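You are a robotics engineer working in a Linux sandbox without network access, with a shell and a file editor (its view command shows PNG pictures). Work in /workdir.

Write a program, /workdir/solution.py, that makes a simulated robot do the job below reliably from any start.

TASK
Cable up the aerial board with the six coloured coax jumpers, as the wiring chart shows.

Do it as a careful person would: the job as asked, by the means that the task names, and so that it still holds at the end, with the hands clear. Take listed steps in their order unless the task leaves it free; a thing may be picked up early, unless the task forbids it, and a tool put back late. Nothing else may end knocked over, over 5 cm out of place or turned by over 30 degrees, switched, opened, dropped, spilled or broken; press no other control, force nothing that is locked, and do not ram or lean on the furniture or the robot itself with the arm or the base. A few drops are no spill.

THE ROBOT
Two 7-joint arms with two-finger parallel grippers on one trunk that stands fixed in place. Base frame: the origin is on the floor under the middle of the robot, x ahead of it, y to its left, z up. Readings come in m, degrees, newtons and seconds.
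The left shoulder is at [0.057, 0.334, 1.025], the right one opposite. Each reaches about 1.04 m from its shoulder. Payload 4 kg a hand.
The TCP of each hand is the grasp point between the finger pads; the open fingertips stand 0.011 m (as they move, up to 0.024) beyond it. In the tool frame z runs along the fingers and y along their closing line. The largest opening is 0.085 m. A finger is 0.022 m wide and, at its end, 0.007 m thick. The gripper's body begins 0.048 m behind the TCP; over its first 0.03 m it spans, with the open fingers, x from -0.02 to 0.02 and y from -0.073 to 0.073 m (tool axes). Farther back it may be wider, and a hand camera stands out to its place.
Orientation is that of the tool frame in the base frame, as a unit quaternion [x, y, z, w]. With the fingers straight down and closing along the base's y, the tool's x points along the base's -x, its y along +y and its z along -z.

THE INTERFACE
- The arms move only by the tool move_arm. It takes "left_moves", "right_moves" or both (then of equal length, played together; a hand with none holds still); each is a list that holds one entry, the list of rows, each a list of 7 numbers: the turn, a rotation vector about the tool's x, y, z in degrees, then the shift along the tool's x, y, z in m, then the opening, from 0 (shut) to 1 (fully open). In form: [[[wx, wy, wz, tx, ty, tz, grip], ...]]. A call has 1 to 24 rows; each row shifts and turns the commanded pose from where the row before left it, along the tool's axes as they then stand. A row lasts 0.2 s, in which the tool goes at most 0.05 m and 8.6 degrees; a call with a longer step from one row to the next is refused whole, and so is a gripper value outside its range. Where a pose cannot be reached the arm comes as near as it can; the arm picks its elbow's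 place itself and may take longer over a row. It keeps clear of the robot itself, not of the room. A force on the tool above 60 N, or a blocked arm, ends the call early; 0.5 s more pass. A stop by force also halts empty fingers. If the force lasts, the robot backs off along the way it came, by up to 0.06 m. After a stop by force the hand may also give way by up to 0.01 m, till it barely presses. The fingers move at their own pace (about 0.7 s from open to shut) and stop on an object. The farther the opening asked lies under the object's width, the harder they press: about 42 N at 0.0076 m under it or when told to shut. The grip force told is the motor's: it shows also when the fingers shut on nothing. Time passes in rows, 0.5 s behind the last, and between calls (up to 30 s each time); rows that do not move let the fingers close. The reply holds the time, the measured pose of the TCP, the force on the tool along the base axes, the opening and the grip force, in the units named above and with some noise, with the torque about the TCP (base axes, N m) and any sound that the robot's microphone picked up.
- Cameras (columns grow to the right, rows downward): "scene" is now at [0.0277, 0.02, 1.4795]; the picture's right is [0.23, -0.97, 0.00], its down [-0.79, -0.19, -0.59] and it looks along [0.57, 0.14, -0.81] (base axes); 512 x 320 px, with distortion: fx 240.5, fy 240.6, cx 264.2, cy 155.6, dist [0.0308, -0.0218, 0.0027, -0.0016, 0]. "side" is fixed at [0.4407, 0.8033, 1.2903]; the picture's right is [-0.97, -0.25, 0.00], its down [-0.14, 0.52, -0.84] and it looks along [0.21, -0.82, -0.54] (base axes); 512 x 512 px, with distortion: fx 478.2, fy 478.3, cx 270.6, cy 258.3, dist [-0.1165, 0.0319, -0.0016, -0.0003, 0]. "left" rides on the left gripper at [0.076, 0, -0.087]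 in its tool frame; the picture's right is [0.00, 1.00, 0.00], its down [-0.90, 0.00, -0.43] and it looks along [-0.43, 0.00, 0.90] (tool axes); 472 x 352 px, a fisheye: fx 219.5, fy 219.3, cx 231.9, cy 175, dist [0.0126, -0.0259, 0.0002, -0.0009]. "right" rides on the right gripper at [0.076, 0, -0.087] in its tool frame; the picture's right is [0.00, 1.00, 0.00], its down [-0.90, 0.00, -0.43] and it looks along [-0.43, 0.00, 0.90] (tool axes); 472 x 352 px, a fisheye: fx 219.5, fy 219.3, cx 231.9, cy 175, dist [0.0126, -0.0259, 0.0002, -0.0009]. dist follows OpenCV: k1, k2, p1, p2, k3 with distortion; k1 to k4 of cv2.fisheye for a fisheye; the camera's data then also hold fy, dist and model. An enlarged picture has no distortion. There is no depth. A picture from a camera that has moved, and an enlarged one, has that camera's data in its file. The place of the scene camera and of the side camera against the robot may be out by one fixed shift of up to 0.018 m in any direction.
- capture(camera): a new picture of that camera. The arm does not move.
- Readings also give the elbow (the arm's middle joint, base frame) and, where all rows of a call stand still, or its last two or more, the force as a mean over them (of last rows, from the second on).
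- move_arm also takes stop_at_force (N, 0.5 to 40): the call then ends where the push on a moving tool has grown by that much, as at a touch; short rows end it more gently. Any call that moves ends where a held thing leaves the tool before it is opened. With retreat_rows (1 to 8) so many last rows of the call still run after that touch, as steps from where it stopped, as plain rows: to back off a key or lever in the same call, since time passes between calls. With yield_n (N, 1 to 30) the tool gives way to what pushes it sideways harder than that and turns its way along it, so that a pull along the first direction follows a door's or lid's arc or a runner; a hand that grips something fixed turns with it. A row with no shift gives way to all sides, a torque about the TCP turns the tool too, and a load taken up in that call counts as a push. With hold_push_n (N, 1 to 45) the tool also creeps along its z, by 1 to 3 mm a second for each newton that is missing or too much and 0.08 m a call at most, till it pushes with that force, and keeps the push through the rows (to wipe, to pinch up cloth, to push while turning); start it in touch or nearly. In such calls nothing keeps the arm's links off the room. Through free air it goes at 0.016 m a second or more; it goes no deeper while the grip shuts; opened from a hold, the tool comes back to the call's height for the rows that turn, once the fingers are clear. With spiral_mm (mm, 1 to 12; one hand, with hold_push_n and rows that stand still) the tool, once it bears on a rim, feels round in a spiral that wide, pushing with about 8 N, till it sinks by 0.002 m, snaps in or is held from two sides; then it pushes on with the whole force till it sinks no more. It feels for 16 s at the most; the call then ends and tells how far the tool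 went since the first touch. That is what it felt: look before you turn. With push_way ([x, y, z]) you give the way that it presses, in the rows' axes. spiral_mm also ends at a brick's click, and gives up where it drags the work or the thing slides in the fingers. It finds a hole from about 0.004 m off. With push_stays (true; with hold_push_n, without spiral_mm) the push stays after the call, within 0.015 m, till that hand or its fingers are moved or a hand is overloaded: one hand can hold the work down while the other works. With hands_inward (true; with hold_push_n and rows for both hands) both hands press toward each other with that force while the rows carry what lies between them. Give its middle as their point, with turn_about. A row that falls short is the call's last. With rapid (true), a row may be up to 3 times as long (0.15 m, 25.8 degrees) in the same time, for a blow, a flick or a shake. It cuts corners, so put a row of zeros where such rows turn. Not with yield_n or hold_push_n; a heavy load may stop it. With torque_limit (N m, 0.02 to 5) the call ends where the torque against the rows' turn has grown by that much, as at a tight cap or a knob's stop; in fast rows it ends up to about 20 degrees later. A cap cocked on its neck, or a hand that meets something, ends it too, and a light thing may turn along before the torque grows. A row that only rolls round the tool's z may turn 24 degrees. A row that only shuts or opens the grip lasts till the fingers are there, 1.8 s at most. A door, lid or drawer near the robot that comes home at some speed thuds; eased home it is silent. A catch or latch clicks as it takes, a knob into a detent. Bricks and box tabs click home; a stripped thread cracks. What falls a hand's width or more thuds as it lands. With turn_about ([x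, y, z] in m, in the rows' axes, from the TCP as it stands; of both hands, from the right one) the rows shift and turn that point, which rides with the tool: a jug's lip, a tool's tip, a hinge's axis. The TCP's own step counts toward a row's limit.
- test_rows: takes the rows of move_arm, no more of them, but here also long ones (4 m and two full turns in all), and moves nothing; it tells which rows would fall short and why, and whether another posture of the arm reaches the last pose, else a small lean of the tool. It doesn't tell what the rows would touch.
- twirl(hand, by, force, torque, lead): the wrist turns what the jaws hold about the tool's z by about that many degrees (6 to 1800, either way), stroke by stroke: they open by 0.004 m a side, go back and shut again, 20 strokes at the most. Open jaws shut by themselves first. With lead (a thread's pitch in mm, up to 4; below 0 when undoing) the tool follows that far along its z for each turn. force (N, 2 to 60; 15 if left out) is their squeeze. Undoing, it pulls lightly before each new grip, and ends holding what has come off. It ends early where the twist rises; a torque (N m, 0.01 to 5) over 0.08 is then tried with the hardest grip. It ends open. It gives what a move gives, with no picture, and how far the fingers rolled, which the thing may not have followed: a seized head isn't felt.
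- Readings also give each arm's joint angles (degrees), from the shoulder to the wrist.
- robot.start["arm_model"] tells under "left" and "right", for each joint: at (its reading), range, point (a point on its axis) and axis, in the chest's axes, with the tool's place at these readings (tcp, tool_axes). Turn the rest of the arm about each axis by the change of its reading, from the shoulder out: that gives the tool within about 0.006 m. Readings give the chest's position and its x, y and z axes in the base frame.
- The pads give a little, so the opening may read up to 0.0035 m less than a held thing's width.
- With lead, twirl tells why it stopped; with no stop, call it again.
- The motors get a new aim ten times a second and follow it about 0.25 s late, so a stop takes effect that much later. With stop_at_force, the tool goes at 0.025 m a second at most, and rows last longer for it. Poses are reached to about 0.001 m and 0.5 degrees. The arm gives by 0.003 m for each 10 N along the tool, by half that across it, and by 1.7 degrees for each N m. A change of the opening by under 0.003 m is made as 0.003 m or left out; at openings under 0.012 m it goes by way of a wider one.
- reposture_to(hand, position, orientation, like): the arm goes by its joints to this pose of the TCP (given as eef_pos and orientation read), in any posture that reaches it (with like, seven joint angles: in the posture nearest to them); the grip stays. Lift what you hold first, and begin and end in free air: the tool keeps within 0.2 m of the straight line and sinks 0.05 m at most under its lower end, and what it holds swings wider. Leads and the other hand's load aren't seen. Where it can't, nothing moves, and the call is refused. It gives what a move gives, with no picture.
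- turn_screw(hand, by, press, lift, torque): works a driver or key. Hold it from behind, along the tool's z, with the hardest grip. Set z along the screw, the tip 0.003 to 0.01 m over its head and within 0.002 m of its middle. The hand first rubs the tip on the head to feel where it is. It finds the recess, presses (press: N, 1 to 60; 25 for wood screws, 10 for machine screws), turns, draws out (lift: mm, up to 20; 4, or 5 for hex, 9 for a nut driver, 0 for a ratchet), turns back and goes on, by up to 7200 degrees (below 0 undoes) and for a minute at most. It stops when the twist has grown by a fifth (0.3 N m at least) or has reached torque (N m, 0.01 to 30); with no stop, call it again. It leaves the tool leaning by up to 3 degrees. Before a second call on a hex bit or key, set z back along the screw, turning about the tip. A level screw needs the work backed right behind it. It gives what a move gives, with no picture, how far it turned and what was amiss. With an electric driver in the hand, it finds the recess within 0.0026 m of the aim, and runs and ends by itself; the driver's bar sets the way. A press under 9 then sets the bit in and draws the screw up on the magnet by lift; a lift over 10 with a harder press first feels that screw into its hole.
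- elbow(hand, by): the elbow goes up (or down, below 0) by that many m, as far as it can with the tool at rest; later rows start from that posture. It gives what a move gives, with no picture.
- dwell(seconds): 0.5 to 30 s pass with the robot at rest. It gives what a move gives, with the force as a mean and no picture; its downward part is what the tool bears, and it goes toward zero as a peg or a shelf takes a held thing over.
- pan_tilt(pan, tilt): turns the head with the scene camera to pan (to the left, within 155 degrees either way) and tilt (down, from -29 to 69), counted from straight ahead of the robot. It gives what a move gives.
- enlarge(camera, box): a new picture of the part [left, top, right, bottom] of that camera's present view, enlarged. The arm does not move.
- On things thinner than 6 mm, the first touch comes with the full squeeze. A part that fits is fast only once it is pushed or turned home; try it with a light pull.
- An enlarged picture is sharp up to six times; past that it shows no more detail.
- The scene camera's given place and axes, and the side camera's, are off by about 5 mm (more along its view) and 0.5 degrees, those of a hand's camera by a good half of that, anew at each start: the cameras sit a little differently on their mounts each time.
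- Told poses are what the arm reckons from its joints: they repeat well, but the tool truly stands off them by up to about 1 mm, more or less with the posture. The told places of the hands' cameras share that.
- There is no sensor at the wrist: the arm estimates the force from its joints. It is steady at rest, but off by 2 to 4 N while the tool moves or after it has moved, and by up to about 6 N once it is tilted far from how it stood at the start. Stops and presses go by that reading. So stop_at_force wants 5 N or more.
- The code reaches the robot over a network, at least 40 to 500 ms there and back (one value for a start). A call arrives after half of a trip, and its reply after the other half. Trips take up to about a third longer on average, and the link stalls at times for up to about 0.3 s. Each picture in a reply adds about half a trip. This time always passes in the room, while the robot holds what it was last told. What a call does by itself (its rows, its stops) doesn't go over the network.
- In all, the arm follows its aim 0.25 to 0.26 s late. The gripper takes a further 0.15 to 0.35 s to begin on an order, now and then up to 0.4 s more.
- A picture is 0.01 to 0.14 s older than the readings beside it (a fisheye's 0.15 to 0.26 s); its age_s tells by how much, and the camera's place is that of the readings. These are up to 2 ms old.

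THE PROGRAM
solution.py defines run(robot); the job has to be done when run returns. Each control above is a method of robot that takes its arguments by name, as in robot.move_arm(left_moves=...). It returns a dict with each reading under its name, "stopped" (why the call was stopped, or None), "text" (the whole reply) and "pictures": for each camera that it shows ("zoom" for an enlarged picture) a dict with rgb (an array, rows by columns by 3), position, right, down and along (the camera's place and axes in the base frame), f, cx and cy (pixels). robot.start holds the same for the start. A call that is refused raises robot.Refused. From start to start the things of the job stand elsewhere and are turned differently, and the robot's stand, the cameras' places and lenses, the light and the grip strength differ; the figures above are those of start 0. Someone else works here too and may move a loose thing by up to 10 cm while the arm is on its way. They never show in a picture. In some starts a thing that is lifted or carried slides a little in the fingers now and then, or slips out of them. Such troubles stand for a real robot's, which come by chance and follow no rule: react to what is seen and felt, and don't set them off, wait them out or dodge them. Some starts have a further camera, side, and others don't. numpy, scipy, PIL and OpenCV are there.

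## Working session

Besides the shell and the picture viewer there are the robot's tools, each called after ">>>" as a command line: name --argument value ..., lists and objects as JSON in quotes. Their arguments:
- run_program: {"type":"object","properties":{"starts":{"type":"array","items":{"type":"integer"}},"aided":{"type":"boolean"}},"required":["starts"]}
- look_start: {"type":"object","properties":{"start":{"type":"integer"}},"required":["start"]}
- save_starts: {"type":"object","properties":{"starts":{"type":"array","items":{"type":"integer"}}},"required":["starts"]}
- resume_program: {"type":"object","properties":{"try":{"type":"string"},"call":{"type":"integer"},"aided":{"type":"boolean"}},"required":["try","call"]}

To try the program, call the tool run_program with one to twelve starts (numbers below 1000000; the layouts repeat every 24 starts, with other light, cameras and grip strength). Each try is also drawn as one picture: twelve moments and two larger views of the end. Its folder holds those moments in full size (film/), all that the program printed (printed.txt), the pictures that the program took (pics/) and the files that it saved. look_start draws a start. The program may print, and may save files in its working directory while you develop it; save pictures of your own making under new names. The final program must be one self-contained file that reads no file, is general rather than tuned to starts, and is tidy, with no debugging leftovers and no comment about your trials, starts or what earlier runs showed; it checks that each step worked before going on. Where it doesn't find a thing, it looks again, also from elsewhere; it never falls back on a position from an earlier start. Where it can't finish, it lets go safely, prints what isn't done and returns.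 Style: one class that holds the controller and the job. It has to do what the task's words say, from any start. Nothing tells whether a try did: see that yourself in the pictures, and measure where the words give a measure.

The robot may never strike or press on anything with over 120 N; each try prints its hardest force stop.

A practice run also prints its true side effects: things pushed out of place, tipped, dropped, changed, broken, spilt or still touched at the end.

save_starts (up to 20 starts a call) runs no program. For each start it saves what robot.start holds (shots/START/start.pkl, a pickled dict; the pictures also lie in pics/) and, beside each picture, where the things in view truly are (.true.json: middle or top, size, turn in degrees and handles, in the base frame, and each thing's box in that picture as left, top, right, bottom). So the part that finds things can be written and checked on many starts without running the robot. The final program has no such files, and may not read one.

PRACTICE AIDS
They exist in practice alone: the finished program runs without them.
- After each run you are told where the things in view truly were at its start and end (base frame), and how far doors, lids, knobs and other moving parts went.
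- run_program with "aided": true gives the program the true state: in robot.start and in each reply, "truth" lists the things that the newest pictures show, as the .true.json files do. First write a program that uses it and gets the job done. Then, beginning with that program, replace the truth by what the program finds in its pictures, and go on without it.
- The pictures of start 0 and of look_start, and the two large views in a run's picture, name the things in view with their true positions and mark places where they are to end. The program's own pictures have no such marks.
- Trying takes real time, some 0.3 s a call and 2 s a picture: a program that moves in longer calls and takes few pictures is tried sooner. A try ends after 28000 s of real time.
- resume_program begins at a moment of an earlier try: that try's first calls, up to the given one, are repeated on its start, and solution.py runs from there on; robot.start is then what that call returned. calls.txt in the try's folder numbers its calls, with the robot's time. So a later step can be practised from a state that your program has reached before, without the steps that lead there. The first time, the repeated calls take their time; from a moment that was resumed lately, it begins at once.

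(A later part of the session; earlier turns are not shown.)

```bash
cd /workdir && cat src/c_vision.py
```

```text
# ---------------------------------------------------------------- pictures

def corrected(view, error):
    """A view with its camera put right by a shift and a turn in its own axes, and by its arm's joint errors."""
    position, axes = view.position + error[:3] @ view.axes, view.axes.T @ Rotation.from_rotvec(error[3:6]).as_matrix()
    if view.camera in SIDE:
        position, axes = true_pose(view.camera, view.joints, error[6:], position, axes)
    return Record(**{**vars(view), "position": position, "axes": axes.T})


def project(view, points):
    q = (points - view.position) @ view.axes.T
    return view.f * q[..., :2] / np.maximum(q[..., 2:], 1e-3) + view.centre


def in_picture(view, pixels, margin=0):
    return ((pixels >= margin) & (pixels <= np.array(view.rgb.shape[1::-1]) - 1 - margin)).all(-1)


def pixel_size(view, point):
    return float((point - view.position) @ view.axes[2]) / view.f


def sample(image, pixels):
    return cv2.remap(image, pixels.astype(np.float32), None, cv2.INTER_LINEAR, borderMode=cv2.BORDER_REPLICATE)


def smooth(image, sigma):
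    return cv2.GaussianBlur(image, (0, 0), max(sigma, 0.3))


def plane_grid(middle, first, second, half, step):
    """Points of a plane, in rows along `first` and columns along `second`."""
    a, b = (np.arange(-round(h / step), round(h / step) + 1) * step for h in np.broadcast_to(half, 2))
    return middle + a[:, None, None] * first + b[None, :, None] * second


def shifted(image, rows, columns):
    """The image read at an offset, zero beyond its edge."""
    shift = np.float32([[1, 0, -round(columns)], [0, 1, -round(rows)]])
    return cv2.warpAffine(image, shift, image.shape[1::-1], flags=cv2.INTER_NEAREST)


# ---------------------------------------------------------------- sockets

def mouth_response(view, middle, half, step):
    """How much each point of a level grid looks like the dark mouth of a socket."""
    grid = plane_grid(middle, level(0), level(90), half, step)
    pixels = project(view, grid)
    width = max(0.6 * MM, 1.2 * step)
    n = int((4.8 * MM + 3 * width) / step)
    r = np.hypot(*np.mgrid[-n:n + 1, -n:n + 1]) * step - 4.8 * MM
    ring = r * np.exp(-0.5 * (r / width) ** 2)
    ring /= np.where(ring > 0, ring[ring > 0].sum(), -ring[ring < 0].sum())
    gray = smooth(view.rgb.mean(2, dtype=np.float32), 0.4 * step / pixel_size(view, middle))
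    response = cv2.filter2D(np.log(sample(gray, pixels) + 20), -1, ring)
    return grid, response * in_picture(view, pixels, 6 * MM / pixel_size(view, middle)).astype(np.float32)


def match_board(views, guess, half, headings):
    """The board pose near a guess whose socket pattern fits the views best, and how well."""
    step = 1 * MM
    maps = [mouth_response(v, guess[:3], np.add(half, 0.18), step) for v in views]
    response = np.clip(np.max([m for _, m in maps], 0), 0, 0.6)
    response = smooth(cv2.dilate(response, np.ones((5, 5))), 1.5)
    grid = maps[0][0]
    near = (np.abs(grid - guess[:3])[..., :2] <= half).all(-1)
    best = (0.0, guess)
    for heading in guess[3] + np.asarray(headings):
        offsets = socket_places(np.array([0, 0, 0, heading]))[:, :2] / step
        fit = sum(shifted(response, *o) for o in offsets) * near
        at = np.unravel_index(fit.argmax(), fit.shape)
        if fit[at] > best[0]:
            best = (float(fit[at]), np.append(grid[at], heading))
    return best[1], best[0]


def spot_mouths(view, places, reach):
    """{index: pixel} for each socket mouth that shows within reach of its expected place."""
    step, found = 0.2 * MM, {}
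    for index, place in enumerate(places):
        if not in_picture(view, project(view, place)):
            continue
        grid, response = mouth_response(view, place, reach + 7 * MM, step)
        grid, response = grid[35:-35, 35:-35], response[35:-35, 35:-35]
        at = np.unravel_index(response.argmax(), response.shape)
        if response[at] > 0.2 and 0 < min(at) and max(at) < len(response) - 1:
            found[index] = project(view, grid[at])
    return found


def top_view(view, board, margin=0.0):
    """The modules' tops as a view shows them, set square to a board's pose, with the shading taken out."""
    middle = socket_places(board).mean(0) - 8 * MM * UP
    pixels = project(view, plane_grid(middle, level(board[3]), level(board[3] + 90), np.add((0.1, 0.18), margin), 2 * MM))
    gray = np.log(sample(smooth(view.rgb.mean(2, dtype=np.float32), MM / pixel_size(view, middle)), pixels) + 20)
    return np.tanh(4 * (gray - smooth(gray, 4))) * in_picture(view, pixels).astype(np.float32)


def match_top(view, top, board):
    """(likeness, pose) of the board whose top looks most like a remembered one, within 12 cm of a pose."""
    found = []
    for heading in board[3] + np.arange(-30, 30.5, 1.0):
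        likeness = cv2.matchTemplate(top_view(view, np.append(board[:3], heading), 0.12), top, cv2.TM_CCORR_NORMED)
        forth, aside = 2 * MM * np.array(np.unravel_index(likeness.argmax(), likeness.shape)) - 0.12
        found.append((likeness.max(), np.append(board[:3] + turn(UP, heading) @ [forth, aside, 0], heading)))
    return max(found, key=lambda match: match[0])


# ---------------------------------------------------------------- plugs

def plug_outline(middle, axis, eye, held=False):
    """Edges of plugs (n, 3) as seen from eye: points (n, k, 3) and their normals across the sight line.

    Between the fingers (held) the flanks of the thick part are left out.
    """
    sight = unit(middle - eye)
    side = unit(np.cross(axis, sight))
    front = np.cross(axis, side)
    away = (axis * sight).sum(-1, keepdims=True)
    open_ = np.maximum(np.sqrt(1 - np.minimum(away ** 2, 1)), 0.3)
    onward = np.cross(sight, side)
    axis, side, front, onward = (v[:, None] for v in (axis, side, front, onward))
    points, normals = [], []

    def flanks(s, radius):
        for sign in (1, -1):
            point = (s + 0 * away)[..., None] * axis + sign * (radius + 0 * s + 0 * away)[..., None] * side
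            points.append(point)
            normals.append(sign * side + 0 * point)

    def arc(s, radius, degrees, end=0, rounding=0.0):
        """The near half of a ring or, at an end face (+1 tip, -1 tail), the half that is outline."""
        phi = np.radians(degrees)[None, :, None]
        half = np.where(end * away < 0, -1, 1)[..., None]
        normal = unit((end or 1) * np.cos(phi) * onward + np.abs(away)[..., None] * np.sin(phi) * side)
        ring = half * np.cos(phi) * front + np.sin(phi) * side
        points.append((s - end * rounding) * axis + (radius - rounding) * ring + rounding * normal)
        normals.append(normal)

    def clear_of_body(start, stop, radius, count):
        hidden = np.sqrt(BODY_R ** 2 - radius ** 2) * np.abs(away) / open_ + 0.8
        first = np.minimum(hidden / abs(stop - start), 0.8)
        return start + (stop - start) * (first + (1 - first) * np.linspace(0, 1, count))

    flanks(clear_of_body(COLLAR_END, PIN_END - 1.2, PIN_R, 5), PIN_R)
    s = clear_of_body(BODY_START, SLEEVE_START + 0.8, SLEEVE_R, 5)
    flanks(s, np.interp(s, [SLEEVE_START, BODY_START], [SLEEVE_END_R, SLEEVE_R]))
    if not held:
        flanks(np.linspace(BODY_START + 1.5, COLLAR_END - 1.2, 12), BODY_R)
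    arc(PIN_END, PIN_R, np.linspace(-55, 55, 7), 1, 1.0)
    arc(COLLAR_END, BODY_R, np.array([-66, -54, 54, 66]), 1, 0.5)
    arc(BODY_END, BODY_R, np.linspace(-60, 60, 9))
    arc(BODY_START, BODY_R, np.array([-68, -58, -48, 48, 58, 68]), -1, 1.0)
    arc(BODY_START + 1.2, BODY_R, np.linspace(-45, 45, 5))
    arc(SLEEVE_START, SLEEVE_END_R, np.linspace(-70, 70, 5))
    return middle[:, None] + np.concatenate(points, 1) * MM, np.concatenate(normals, 1)


def plug_skin(middle, axis, eye):
    """Points (n, k, 3) on the near side of the coloured part of plugs, and of the metal part."""
    side = unit(np.cross(axis, middle - eye))
    front = np.cross(axis, side)

    def spots(rings):
        s, r, phi = np.array([(s, r, p) for s, r, degrees in rings for p in np.radians(degrees)]).T[..., None]
        return middle[:, None] + MM * (s * axis[:, None] + r * (np.cos(phi) * front[:, None]
                                                                + np.sin(phi) * side[:, None]))
    body = [(s, BODY_R, (-60, -20, 20, 60)) for s in (-9.5, -7, -4.5, -2, 0.5, 3)]
    return spots(body), spots([(10, BODY_R, (-25, 0, 25)), (19, PIN_R, (-25, 0, 25))])


def colour_maps(rgb, colour):
    """Per pixel, from 0 to 1: how like the jumper's colour it is, and how like bare metal."""
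    r, g, b = np.log(rgb.astype(np.float32) + 12).transpose(2, 0, 1)
    bright = np.maximum(np.maximum(r, g), b)
    grey = np.clip((0.5 - (bright - np.minimum(np.minimum(r, g), b))) / 0.25, 0, 1)
    like = {
        "red": (r - np.maximum(g, b) - 0.35) / 0.3,
        "green": np.minimum(g - r - 0.15, g - b - 0.05) / 0.2,
        "blue": np.minimum(b - r - 0.3, b - g - 0.1) / 0.2,
        "yellow": np.minimum(g - b - 0.4, np.minimum(0.6 - (r - g), r - g + 0.2)) / 0.25,
        "grey": grey,
        "black": np.minimum(grey, (4.7 - bright) / 0.4),
        "white": np.minimum(grey, (bright - 4.3) / 0.4),
    }[colour]
    return np.clip(like, 0, 1), grey


def contrast(step):
    """Saturates the size of a step in log colour."""
    return step / (step + 0.2)


def plug_fit(edges, rough, coloured, metal):
    """One figure from a plug's samples: flanks and cross edges both show, the body is plain and coloured."""
    flanks, arcs, rough, coloured, metal = (
        sum(x) / len(x) for x in (edges[:-ARC_POINTS], edges[-ARC_POINTS:], rough, coloured, metal))
    return (np.sqrt(np.maximum(flanks * arcs, 0)) - 0.6 * rough + 0.1 * metal) * (0.3 + 0.7 * coloured)


def agreement(scores):
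    """One rating from those of several views: a poor one counts for more than a good one."""
    return 1 / np.mean(1 / np.maximum(scores, 0.01), 0)


def plug_scorer(view, colour, near, blur, held=False):
    """A function that rates plug poses (n, 3), (n, 3) against a view, blurred by so many metres."""
    blur = max(blur, 0.6 * pixel_size(view, near))
    soft = smooth(view.rgb.astype(np.float32), 0.8 * blur / pixel_size(view, near))
    logs = np.log(soft + 25)
    coloured, metal = colour_maps(soft, colour)

    def step(pixels, by):
        return np.linalg.norm(sample(logs, pixels + by) - sample(logs, pixels - by), axis=-1)

    def score(middle, axis):
        points, normals = plug_outline(middle, axis, view.position, held)
        pixels = project(view, points)
        out = project(view, points + blur * normals) - pixels
        edges = contrast(np.maximum(step(pixels, out) - step(pixels, out[..., ::-1] * [1, -1]), 0))
        body, tip = (project(view, p) for p in plug_skin(middle, axis, view.position))
        rough = contrast(step((body[:, 4:] + body[:, :-4]) / 2, (body[:, 4:] - body[:, :-4]) / 2))
        return plug_fit(edges.T, rough.T, sample(coloured, body).T, sample(metal, tip).T)
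    return score


def plug_candidates(view, colour, middle, first, second, half, axes, count):
    """The likeliest plug poses with their middles on a plane and their axes out of a list."""
    step, rim = 1 * MM, 36
    grid = plane_grid(middle, first, second, np.add(half, rim * step), step)
    pixels = project(view, grid)
    soft = sample(smooth(view.rgb.astype(np.float32), 0.7 * step / pixel_size(view, middle)), pixels)
    coloured, metal = colour_maps(soft, colour)
    slopes = [cv2.Sobel(np.log(soft + 25), -1, dx, dy, scale=0.25) for dx, dy in ((0, 1), (1, 0))]
    steps = np.array([np.linalg.norm(np.cos(t) * slopes[0] + np.sin(t) * slopes[1], axis=-1)
                      for t in np.arange(8) * np.pi / 8], np.float32) * in_picture(view, pixels)
    edges = contrast(np.maximum(steps - np.roll(steps, 4, 0), 0))
    wide = [(cv2.dilate(e, np.ones((3, 3))) + e) / 2 for e in edges]
    to_plane = np.linalg.inv(np.column_stack([first, second, unit(middle - view.position)]))[:2] / step
    rows, columns = (n - 2 * rim for n in grid.shape[:2])

    def read(image, point):
        i, j = np.clip(np.round(to_plane @ (point - middle)) + rim, 0, 2 * rim).astype(int)
        return image[i:i + rows, j:j + columns]

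    middles = np.tile(middle, (len(axes), 1))
    scores = []
    for points, normals, body, tip in zip(*plug_outline(middles, axes, view.position),
                                          *plug_skin(middles, axes, view.position)):
        along = np.cross(normals, middle - view.position) @ to_plane.T
        kinds = np.round(np.arctan2(-along[:, 0], along[:, 1]) * 8 / np.pi).astype(int) % 8
        scores.append(plug_fit([read(wide[k], p) for k, p in zip(kinds, points)],
                               [read(edges[(kinds[0] + 4) % 8], p) for p in body],
                               [read(coloured, p) for p in body], [read(metal, p) for p in tip]))
    scores, found = np.array(scores), []
    for _ in range(count):
        k, i, j = np.unravel_index(scores.argmax(), scores.shape)
        found.append(Record(middle=grid[i + rim, j + rim], axis=axes[k], score=float(scores[k, i, j])))
        scores[axes @ axes[k] > 0.5, max(i - 6, 0):i + 7, max(j - 6, 0):j + 7] = -1
    return found


def fit_plug(views, colour, plug, shifts, turns, held=False, blurs=(0.8, 0.4, 0.2)):
    """Refines a plug's pose against views by the cross-entropy method.

    shifts (m) and turns (rad) are the vectors along which the pose is uncertain, one spread long.
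    """
    shifts, turns = np.reshape(shifts, (-1, 3)), np.reshape(turns, (-1, 3))
    size = len(shifts) + len(turns)
    noise = np.random.default_rng(0).standard_normal((4, 240, size))

    def pose(x):
        return plug.middle + x[:, :len(shifts)] @ shifts, unit(plug.axis + np.cross(x[:, len(shifts):] @ turns, plug.axis))

    mean, spread = np.zeros(size), np.eye(size)
    for blur in blurs:
        scorers = [plug_scorer(v, colour, plug.middle, blur * MM, held) for v in views]
        for draws in noise:
            x = mean + draws @ np.linalg.cholesky(spread).T
            scores = sum(s(*pose(x)) for s in scorers) / len(views)
            best = x[np.argsort(0.002 * (x ** 2).sum(1) - scores)[:30]]
            spread = 0.75 * (best - mean).T @ (best - mean) / len(best) + 0.25 * spread + 1e-9 * np.eye(size)
            mean = best.mean(0)
    middle, axis = pose(mean[None])
    scores = [plug_scorer(v, colour, plug.middle, 0.5 * MM, held)(middle, axis)[0] for v in views]
    return Record(middle=middle[0], axis=axis[0], score=float(agreement(scores)), scores=scores)


def find_hanging(views, colour, expected, half):
    """The likeliest plug that hangs round a point. Each view makes guesses, and all views judge them."""
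    colour = SHADED.get(colour, colour)
    slants = np.tan(np.radians(list(itertools.product(np.arange(-40, 41, 8), [-25, 0, 25]))))
    slides = np.array(list(itertools.product(np.arange(-half, half, 1.5 * MM), np.linspace(-0.4, 0.4, 7))))
    scorers = [plug_scorer(view, colour, expected, 1.2 * MM) for view in views]
    plugs = []
    for view, count in zip(views, (4, 2)):
        sight = unit(expected - view.position)
        first, second = across(sight)
        axes = unit(slants @ [first, np.cross(first, UP)] - UP)
        guesses = [guess for depth in np.linspace(-0.6, 0.6, 1 + int(half / 0.025)) * half for guess in
                   plug_candidates(view, colour, expected + depth * sight, first, second, half, axes, 6)]
        for guess in guesses:
            guess.middle = view.position + unit(guess.middle - view.position) * np.linalg.norm(expected - view.position)
        guesses = distinct(guesses, 0.004)[:8]
        for guess in guesses:
            ray = unit(guess.middle - view.position)
            middles, axes = guess.middle + slides[:, :1] * ray, unit(guess.axis + slides[:, 1:] * ray)
            scores = agreement([scorer(middles, axes) for scorer in scorers]) - np.linalg.norm(middles - expected, axis=1)
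            guess.middle, guess.axis = middles[scores.argmax()], axes[scores.argmax()]
            guess.score += scores.max()
        plugs += [fit_plug(views, colour, guess, 1.5 * MM * np.eye(3), 0.1 * np.array(across(guess.axis)), blurs=(0.8, 0.5))
                  for guess in distinct(guesses, 0.003)[:count]]
    return max(plugs, key=lambda plug: plug.score - np.linalg.norm(plug.middle - expected))


def follow_plug(view, colour, plug):
    """A hanging plug's pose, brought up to date across the line of sight."""
    sight = unit(plug.middle - view.position)
    return fit_plug([view], SHADED.get(colour, colour), plug, 3 * MM * np.array(across(sight)), 0.05 * sight,
                    blurs=(1.2, 0.6))


def fit_held(view, colour, plug, axes):
    """Refines the pose of a plug that lies between the fingers of a tool with these axes."""
    x, y, z = axes.T
    plug = fit_plug([view], SHADED.get(colour, colour), plug, [3 * MM * x, 0.4 * MM * y, 3 * MM * z],
                    [0.1 * y, 0.01 * np.cross(y, plug.axis)], True, (1.2, 0.6, 0.3, 0.15))
    plug.middle += HELD_DEPTH * unit(plug.middle - view.position)
    plug.axis = turn(y, -HELD_SLANT) @ plug.axis
    return plug


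def distinct(plugs, apart=0.012):
    """Plugs, the clearest first, without those that repeat a clearer one."""
    kept = []
    for plug in sorted(plugs, key=lambda p: -p.score):
        if all(np.linalg.norm(plug.middle - other.middle) > apart for other in kept):
            kept.append(plug)
    return kept
```

```bash
cd /workdir && cat src/d_arm.py; cat dev/build.sh dev/wrap.py dev/L dev/ed.py
```

```text
# ---------------------------------------------------------------- arms

def shoulder(hand):
    return np.array([0.06, 0.335 * SIDE[hand], 1.025])


def stretch(hand, position, axes):
    """The distance from shoulder to wrist for tool poses."""
    return np.linalg.norm(position - HAND * axes[..., 2] - shoulder(hand), axis=-1)


def joint_senses(hand):
    return np.array([-SIDE[hand], 1, SIDE[hand], 1, SIDE[hand], 1, SIDE[hand]])


def tool_pose(hand, joints):
    q = joints * joint_senses(hand)
    upper = Rotation.from_euler("ZYZ", q[:3], degrees=True).as_matrix()
    fore = upper @ turn([0, 1, 0], q[3])
    axes = fore @ Rotation.from_euler("ZYZ", q[4:], degrees=True).as_matrix() @ HALF_TURN
    return shoulder(hand) + UPPER_ARM * upper[:, 2] + FOREARM * fore[:, 2] + HAND * axes[:, 2], axes


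def true_pose(hand, joints, joint_errors, position, axes):
    """Where something that rides on a tool truly is, if the arm's joint readings are out by so much (rad)."""
    told, true = tool_pose(hand, joints), tool_pose(hand, joints + np.degrees(joint_errors))
    spin = true[1] @ told[1].T
    return true[0] + spin @ (position - told[0]), spin @ axes


def postures(hand, position, axes):
    """(discomfort, joint angles) of the arm's postures for a tool pose, the most comfortable first."""
    span = position - HAND * axes[:, 2] - shoulder(hand)
    reach = np.linalg.norm(span)
    if not 0.28 < reach < 0.731:
        return []
    out = span / reach
    along = (UPPER_ARM ** 2 - FOREARM ** 2 + reach ** 2) / (2 * reach)
    sideways = unit(np.cross(UP, out))
    swivel = np.radians(np.arange(-21.0, 61, 4))
    bend = np.cos(swivel)[:, None] * np.cross(out, sideways) + SIDE[hand] * np.sin(swivel)[:, None] * sideways
    elbow = along * out + np.sqrt(UPPER_ARM ** 2 - along ** 2) * bend
    hinge = unit(np.cross(elbow, span - elbow))
    upper, fore = (np.stack([np.cross(hinge, z), hinge, z], -1) for z in (unit(elbow), unit(span - elbow)))
    first = Rotation.from_matrix(upper).as_euler("ZYZ", degrees=True)
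    first = np.where(np.abs(first[:, :1]) > 100, first * [1, -1, 1] + [180, 0, 180], first)
    last = Rotation.from_matrix(fore.transpose(0, 2, 1) @ (axes * [-1, -1, 1])).as_euler("ZYZ", degrees=True)
    joints = np.column_stack([first, np.full(len(swivel), angle(elbow[0], span - elbow[0])), last])
    joints = (joints * joint_senses(hand) + 180) % 360 - 180
    room = ([175, 126, 175, 145, 175, 117, 175] - np.abs(joints)).min(1)
    cost = (((swivel - 0.15) / 0.7) ** 2 + (np.maximum(35 - joints[:, 5], 0) / 20) ** 2
            + (np.maximum(35 - room, 0) / 20) ** 2 + (joints[:, 6] / 250) ** 2)
    return [(float(cost[k]), joints[k]) for k in np.argsort(cost) if room[k] > 8]


def gripper_points(gap):
    """Points on the outside of the gripper, its fittings and the wrist, in the tool frame."""
    h = gap / 2 / MM
    rings = [(11, h, 24), (11, h + 7, 24), (11, h + 9, 12), (13, h + 17, 3), (14, h + 26, -13), (19, h + 42, -28),
             (20, 70, -50), (30, 70, -78), (38, 38, -110), (40, 40, -160), (42, 42, -220)]
    points = [(i * x, j * y, z) for x, y, z in rings for i in (-1, 0, 1) for j in (-1, 1)]
    points += [(i * x, 0, z) for x, _, z in rings[6:] for i in (-1, 1)]
    points += itertools.product((62, 80, 98), (-17, 17), (-82, -122))
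    points += itertools.product([-57], (-16, 16), (-76, -120))
    points += itertools.product((62, 92), (-46, 0, 46), (-148, -172))
    return np.array(points) * MM


def without_fingers(view, position, axes, gap):
    """A hand camera's view with its own fingers painted over in a colour that no jumper has."""
    rgb, points = view.rgb.copy(), gripper_points(gap)[:36]
    for side in (1, -1):
        finger = np.vstack([points[side * points[:, 1] > 0], [[x, side * gap / 2, -0.015] for x in (-0.011, 0.011)]])
        outline = cv2.convexHull(project(view, position + finger @ axes.T).astype(np.int32))
        cv2.fillConvexPoly(rgb, outline, (110, 20, 110))
    return Record(**{**vars(view), "rgb": rgb})


def box(middle, heading, half):
    return Record(middle=np.asarray(middle, float), axes=turn(UP, heading), half=np.asarray(half, float))


def gripper_boxes(position, axes):
    """Boxes round a shut gripper, its fittings and the wrist."""
    parts = [(0, 0, 14, 32, 26), (0, -55, 30, 70, 30), (0, -150, 42, 42, 75),
             (80, -102, 18, 17, 20), (-45, -98, 12, 16, 22), (77, -160, 15, 46, 12)]
    return [Record(middle=position + axes @ [x, 0, z] * MM, axes=axes, half=np.array(half) * MM) for x, z, *half in parts]


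def clearance(points, boxes):
    """The least distance from sets of points (..., k, 3) to boxes; below zero inside one."""
    least = np.full(points.shape[:-2], np.inf)
    for b in boxes:
        d = np.abs((points - b.middle) @ b.axes) - b.half
        least = np.minimum(least, (np.linalg.norm(np.maximum(d, 0), axis=-1) + np.minimum(d.max(-1), 0)).min(-1))
    return least


def aloft(hand, position, axes, height):
    """The pose straight above another one, leaning outward as far as the arm's reach asks."""
    position = np.append(position[:2], max(height, position[2]))
    hinge = np.cross(position - shoulder(hand), UP)
    for lean in range(0, 70, 3):
        leaned = turn(hinge, lean) @ axes
        if stretch(hand, position, leaned) < 0.70:
            break
    return position, leaned


def pose_for(middle, axes, grip=GRIP_MIDDLE):
    """The tool pose that puts a point of the tool frame at a place."""
    return middle - axes @ grip, axes


def backed(pose, distance):
    return pose[0] - distance * pose[1][:, 2], pose[1]


def aligned(axes, inner, outer):
    """The least turn of the tool that points a direction of its frame along one of the base frame."""
    return turn(np.cross(axes @ inner, outer), angle(axes @ inner, outer)) @ axes


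def hanging_grasps(plug, heading):
    """Ways to take a hanging plug in the grip for plugging: tool positions, tool axes, and how awkward each is."""
    yaw, bank, lean = (a.reshape(-1, 1) for a in np.meshgrid(
        np.arange(-40, 41, 20), np.arange(-30, 31, 10), np.arange(24, 76, 3)))
    turns = np.hstack([heading + yaw, bank, -lean])
    axes = Rotation.from_euler("ZXY", turns, degrees=True).as_matrix() @ leaning(0, 0)
    x, y, z = np.degrees(plug.axis @ axes).T
    awkward = (((np.degrees(np.arctan2(x, z)) - 45) / 4) ** 2 + (y / 12) ** 2
               + (yaw[:, 0] / 20) ** 2 + (bank[:, 0] / 20) ** 2 + ((lean[:, 0] - 45) / np.where(lean[:, 0] < 45, 4, 25)) ** 2)
    return plug.middle - axes @ GRIP_MIDDLE, axes, awkward


def lying_grasps(plug):
    """Ways to pinch a lying plug: tool positions, tool axes, openings, widths held, and how awkward each way is.

    The hand may lean along the plug, roll round it and stand askew to it. The lowest corner of the
    shut fingers comes level with the plug's underside, and the pads bear on the middle of its body
    or, as a last resort, on the cable just behind it. It is best to have the camera on the side of the tip.
    """
    lean, roll, skew, flip, tail = (a.reshape(-1, 1) for a in np.meshgrid(
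        *(np.radians(np.linspace(-most, most, count)) for most, count in ((45, 11), (15, 7), (24, 7))), [1, -1], [0, 1]))
    along = Rotation.from_rotvec(skew * UP).apply(plug.axis)
    flat = unit(np.cross(UP, along))
    closing = flat * np.cos(roll) + np.cross(along, flat) * np.sin(roll)
    down = np.cross(closing, along)
    z = along * np.sin(lean) + down * np.cos(lean)
    axes = np.stack([flip * np.cross(closing, z), flip * closing, z], -1)
    radius, slope, sense = BODY_R * MM, np.tan(np.abs(lean)) + 1e-6, np.where(lean < 0, -1, 1)
    bearing = np.minimum(radius / slope, 0.022 / np.cos(lean) - radius * slope) - radius * slope
    corner = (plug.middle - np.where(tail, 0.033, 0.002) * plug.axis
              + down * (radius - 0.014 * np.abs(np.sin(roll))) - along * sense * bearing / 2)
    position = corner + 0.011 * sense * np.cross(z, closing) - PAD_END * z
    width = np.where(tail, CABLE_WIDTH, PLUG_WIDTH)
    opening = width + 0.022 * np.abs(np.tan(skew)) + 0.008
    awkward = (np.degrees(roll) / 7) ** 2 + (np.degrees(skew) / 14) ** 2 + ((np.degrees(lean) - 12) / 35) ** 2
    return position, axes, opening[:, 0], width[:, 0], (awkward * (1 + 2 * tail) + 9 * tail + flip + 1)[:, 0]


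def plug_boxes(plug):
    """Boxes round a lying plug's pin, its body and the start of its cable."""
    return [box(plug.middle + s * MM * plug.axis, heading_of(plug.axis), np.array([length, radius, 0.75 * radius]) * MM)
            for s, length, radius in ((17, 5, PIN_R), (0, COLLAR_END, BODY_R), (-30, 17, SLEEVE_END_R + 0.5))]
#!/bin/bash
# usage: build.sh [final | resume-state-file]
cd /workdir
cat src/[a-e]_*.py > solution.py
if [ "$1" != final ]; then
  cat dev/wrap.py >> solution.py
  echo "RESUME='/workdir/$1'; HOOK=None" >> solution.py
  [ -n "$2" ] && cat "$2" >> solution.py
fi
python -m py_compile solution.py && wc -l solution.py


# ======================================================== dev wrapper
import pickle, os, glob, traceback, time
np.set_printoptions(precision=4,suppress=True,linewidth=200)
class Proxy:
    def __init__(s,r): s._r=r; s.n=0; s.start=r.start; s.Refused=r.Refused; s.truth=r.start.get('truth'); s.clock=r.start.get('clock',0)
    def __getattr__(s,k):
        f=getattr(s._r,k)
        def g(**kw):
            try: rep=f(**kw)
            except s.Refused as e:
                vlog('   reposture refused',k,str(e)[:200],np.round(kw.get('position',0),3),np.round(kw.get('like',0))); raise
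            s.n+=1
            if rep.get('truth') is not None: s.truth=rep['truth']
            s.clock=rep.get('clock',s.clock)
            if k in('move_arm','reposture_to','dwell'):
                extra=rep['text'].split('head pan, tilt')[-1].split('\n',1)[1:] 
                head=rep['text'].split('clock')[0].strip()
                if (extra and extra[0].strip()) or rep['stopped']: log('  !',k,rep['stopped'],'|',head[:200],'|',extra)
                if k=='reposture_to': vlog('   reposture',kw['hand'],np.round(kw['position'],3),np.round(kw.get('like',0)),np.round(rep[kw['hand']+'_joint angles']))
                if k=='move_arm':
                    for h in SIDE:
                        if h+'_moves' in kw: vlog('   move',h,len(kw[h+'_moves'][0]),rep[h+'_eef_pos'],np.round(rep[h+'_joint angles']),rep[h+'_force'],rep[h+'_finger_gap'])
            return rep
        return g
P=None; C=None; LOG=open('log.txt','w'); NV=[0]
def vlog(*a): print('%d %.0f'%(P.n,P.clock),*a,file=LOG,flush=True)
def log(*a): vlog(*a)
import builtins
class Enough(Exception): pass
NT=[0]; MAXT=7
def say(*a): vlog(*a); builtins.print(*a)
def print(*a,**k):
    if k or 'Not done' in a[0]: return builtins.print(*a,**k)
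    say('TROUBLE call',P.n,*a); NT[0]+=1
    try:
        v=C.raw_look('scene',np.array([0.68,0.03,0.9]),0.9); cv2.imwrite('t_%04d.jpg'%P.n,v.rgb[:,:,::-1]); log('  truth',true_plugs())
    except Exception: pass
    if NT[0]>=MAXT: raise Enough()
def dump(name,obj): pickle.dump(obj,open(name,'wb'))
def true_plugs(): return [(np.array(t['centre']),t.get('tilt')) for t in (P.truth or []) if t['name']==f'{C.colour} coax plug']
def versus(m,hand=None):
    T=true_plugs()
    if not T: return ''
    c,t=min(T,key=lambda x:np.linalg.norm(x[0]-m))
    if hand: return 'terr %s tilt %s'%(np.round(C.pose(hand)[1].T@(m-c)*1000,1),t)
    return 'err %s tilt %s'%(np.round((m-c)*1000,1),t)
def overlay(view,plug,tag,held=False):
    im=view.rgb[:,:,::-1].copy()
    if plug is not None:
        Q,N=plug_outline(plug.middle[None],plug.axis[None],view.position,held)
        for u in project(view,Q[0]): cv2.circle(im,(int(u[0]*16),int(u[1]*16)),16,(255,0,255),-1,cv2.LINE_AA,4)
    cv2.imwrite('o_%04d_%s_%s.jpg'%(P.n,C.colour,tag),im)
def wrap(name,before=None,after=None):
    f=getattr(Cabler,name)
    def g(self,*a,**k):
        if before: before(self,*a,**k)
        r=f(self,*a,**k)
        if after: after(self,r,*a,**k)
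        return r
    setattr(Cabler,name,g)
def keep_view(s,r,camera,point,width):
    s_last[0]=r; dump('v_%04d.pkl'%P.n,dict(view=vars(r),camera=camera,point=point,colour=s.colour,truth=true_plugs(),pose={h:s.pose(h) for h in SIDE},held={h:s.held[h] and vars(s.held[h]) for h in SIDE}))
s_last=[None]
def state(s):
    dump('s_%04d.pkl'%P.n,({k:v for k,v in vars(s).items() if k!='robot'},P.n)); log('== step',s.colour,{h:v and v.firm for h,v in s.held.items()},len(s.seated))
wrap('look',after=keep_view)
wrap('next_step',before=state)
for nm in ('pick_up','take_hanging','hand_over','carry_to_board','plug_in','unplug','inspect','let_go'):
    if hasattr(Cabler,nm): wrap(nm,before=lambda s,*a,nm=nm,**k: log(nm,*a))
wrap('adjust',after=lambda s,r,*a: log('board',s.board,{k:np.round(v*1000,1) for k,v in s.errors.items()}))
wrap('survey',after=lambda s,r,*a: log('fixtures',[(b.middle,round(heading_of(b.axes[:,0])),b.half) for b in s.tray]))
_mt=match_top
def match_top(view,top,board):
    r=_mt(view,top,board); log('  top %.2f'%r[0],np.round(r[1]-board,3)); return r
wrap('plan_take',after=lambda s,r,*a: vlog('   plan_take %.1f'%r.cost,'lean %.0f'%angle(r.pose[1][:,2],-UP),'head %.0f'%heading_of(r.pose[1][:,2])))
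def a_lying(s,r,view,*a):
    for p in distinct(r): log('  lying',p.middle,round(heading_of(p.axis)),round(p.score,2),versus(p.middle))
    if view.rgb.shape[0]>400: overlay(view,distinct(r)[0] if r else None,'lying')
wrap('lying_plugs',after=a_lying)
wrap('plan_grasp',after=lambda s,g,*a,**k: log('  grasp',g.hand,round(g.cost,1),g.pose[0],'z',g.pose[1][:,2],'y',g.pose[1][:,1],'x',g.pose[1][:,0],'D %.3f'%stretch(g.hand,*g.pose),'open %.0f %.0f'%(g.opening*1000,g.width*1000)))
wrap('take',after=lambda s,r,hand,*a: log('  took',hand,s.now[hand+'_finger_gap'],np.round(s.held[hand].middle*1000,1)))
_fh=find_hanging
def find_hanging(views,*a):
    t=time.process_time(); p=_fh(views,*a)
    for k,v in enumerate(views): overlay(v,p,'hang%d'%k)
    log('  hanging',p.middle,p.axis,round(angle(p.axis,-UP)),np.round(p.scores,2),versus(p.middle),'%.1fs'%(time.process_time()-t)); return p
_fp=follow_plug
def follow_plug(view,colour,plug):
    p=_fp(view,colour,plug); log('  follow',np.round((p.middle-plug.middle)*1000,1),'%.2f'%p.score,versus(p.middle,view.camera)); return p
def a_hang(s,p,*a):
    if p is None: log('  hanging None',true_plugs())
wrap('hanging_plug',after=a_hang)
_fit=fit_plug; LASTFIT=[None]
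def fit_plug(*a,**k):
    LASTFIT[0]=_fit(*a,**k); return LASTFIT[0]
def a_grip(s,r,hand):
    p=s.held_plug(hand); h=s.held[hand]; overlay(s_last[0],p,'held',True)
    log('  held',hand,np.round(h.middle*1000,1),'ang %.1f'%(np.degrees(np.arctan2(h.axis[0],h.axis[2]))),h.firm,'score %.2f'%LASTFIT[0].score,'tilt %.0f'%angle(p.axis,-UP),versus(p.middle,hand))
wrap('check_grip',after=a_grip)
MOUTH=[None]
def b_press(s,hand,mouth):
    MOUTH[0]=mouth; log('  probe',hand,'mouth',np.round((mouth-min(socket_places(s.board),key=lambda p:np.linalg.norm(p-mouth)))[:2]*1000,1),s.now[hand+'_force'])
def a_nudge(s,r,hand,way):
    if MOUTH[0] is None: return
    d=s.held_plug(hand).middle-MOUTH[0]-SEATED*UP; a=level(s.heading(hand))
    log('   nudge',np.round(way*1000,1),'h %.1f'%(d[2]*1000),s.now[hand+'_force'],'off %.1f %.1f'%(d@a*1000,d@np.cross(UP,a)*1000),s.now.get('heard') or '')
def a_press(s,r,*a): MOUTH[0]=None; log('  pressed',r)
wrap('press',before=b_press,after=a_press); wrap('nudge',after=a_nudge)
def a_survey(s,r,*a):
    v=s.look('scene',np.array([0.98,s.board[1],0.87]),0.75); os.rename('v_%04d.pkl'%P.n,'chart.pkl')
wrap('survey',after=a_survey)
def a_plug(s,r,hand,name):
    v=s.look('scene',s.socket(name)*[0,0,1]+[*socket_places(s.board).mean(0)[:2],0.04],0.45); cv2.imwrite('p_%04d.jpg'%P.n,v.rgb[:,:,::-1])
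    log('  seated',name,hand,'BA',s.socket(name),'true',min(true_plugs(),key=lambda t:np.linalg.norm(t[0]-s.socket(name)),default=None))
wrap('plug_in',after=a_plug)
def run(robot):
    global P,C
    P=Proxy(robot)
    if 'arm_model' in robot.start and robot.start['clock']==0: C=Cabler(P)
    else:
        d,n=pickle.load(open(RESUME,'rb')); C=Cabler.__new__(Cabler); vars(C).update(d); C.robot=P; P.n=n
        if 'clock' in robot.start: C.now=robot.start
        Cabler.survey=lambda *a: None
    try: HOOK(C) if HOOK else C.run()
    except Enough: pass
    except Exception: say(traceback.format_exc()[-900:])
    say('end: calls',P.n,'clock',P.clock,'seated',len(C.seated))
#!/bin/bash
# L run from to [width]
awk -v a=${2:-0} -v b=${3:-99999} '$1>=a && $1<=b' /workdir/runs/$1/log.txt | grep -v "   move\|reposture\|lying\|plan_take\|nudge\|probe\|heard: snap" | cut -c1-${4:-150}
def sub(path, pairs):
    s=open(path).read()
    for a,b in pairs:
        assert s.count(a)==1,(s.count(a),a)
        s=s.replace(a,b)
    open(path,'w').write(s)
def between(path,start,end,new):
    s=open(path).read(); a=s.index(start); b=s.index(end,a) if end else len(s)
    open(path,'w').write(s[:a]+new+s[b:])
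A,B,V,D,J=['/workdir/src/'+n for n in ('a_head.py','b_geom.py','c_vision.py','d_arm.py','e_job.py')]
W='/workdir/dev/wrap.py'
```

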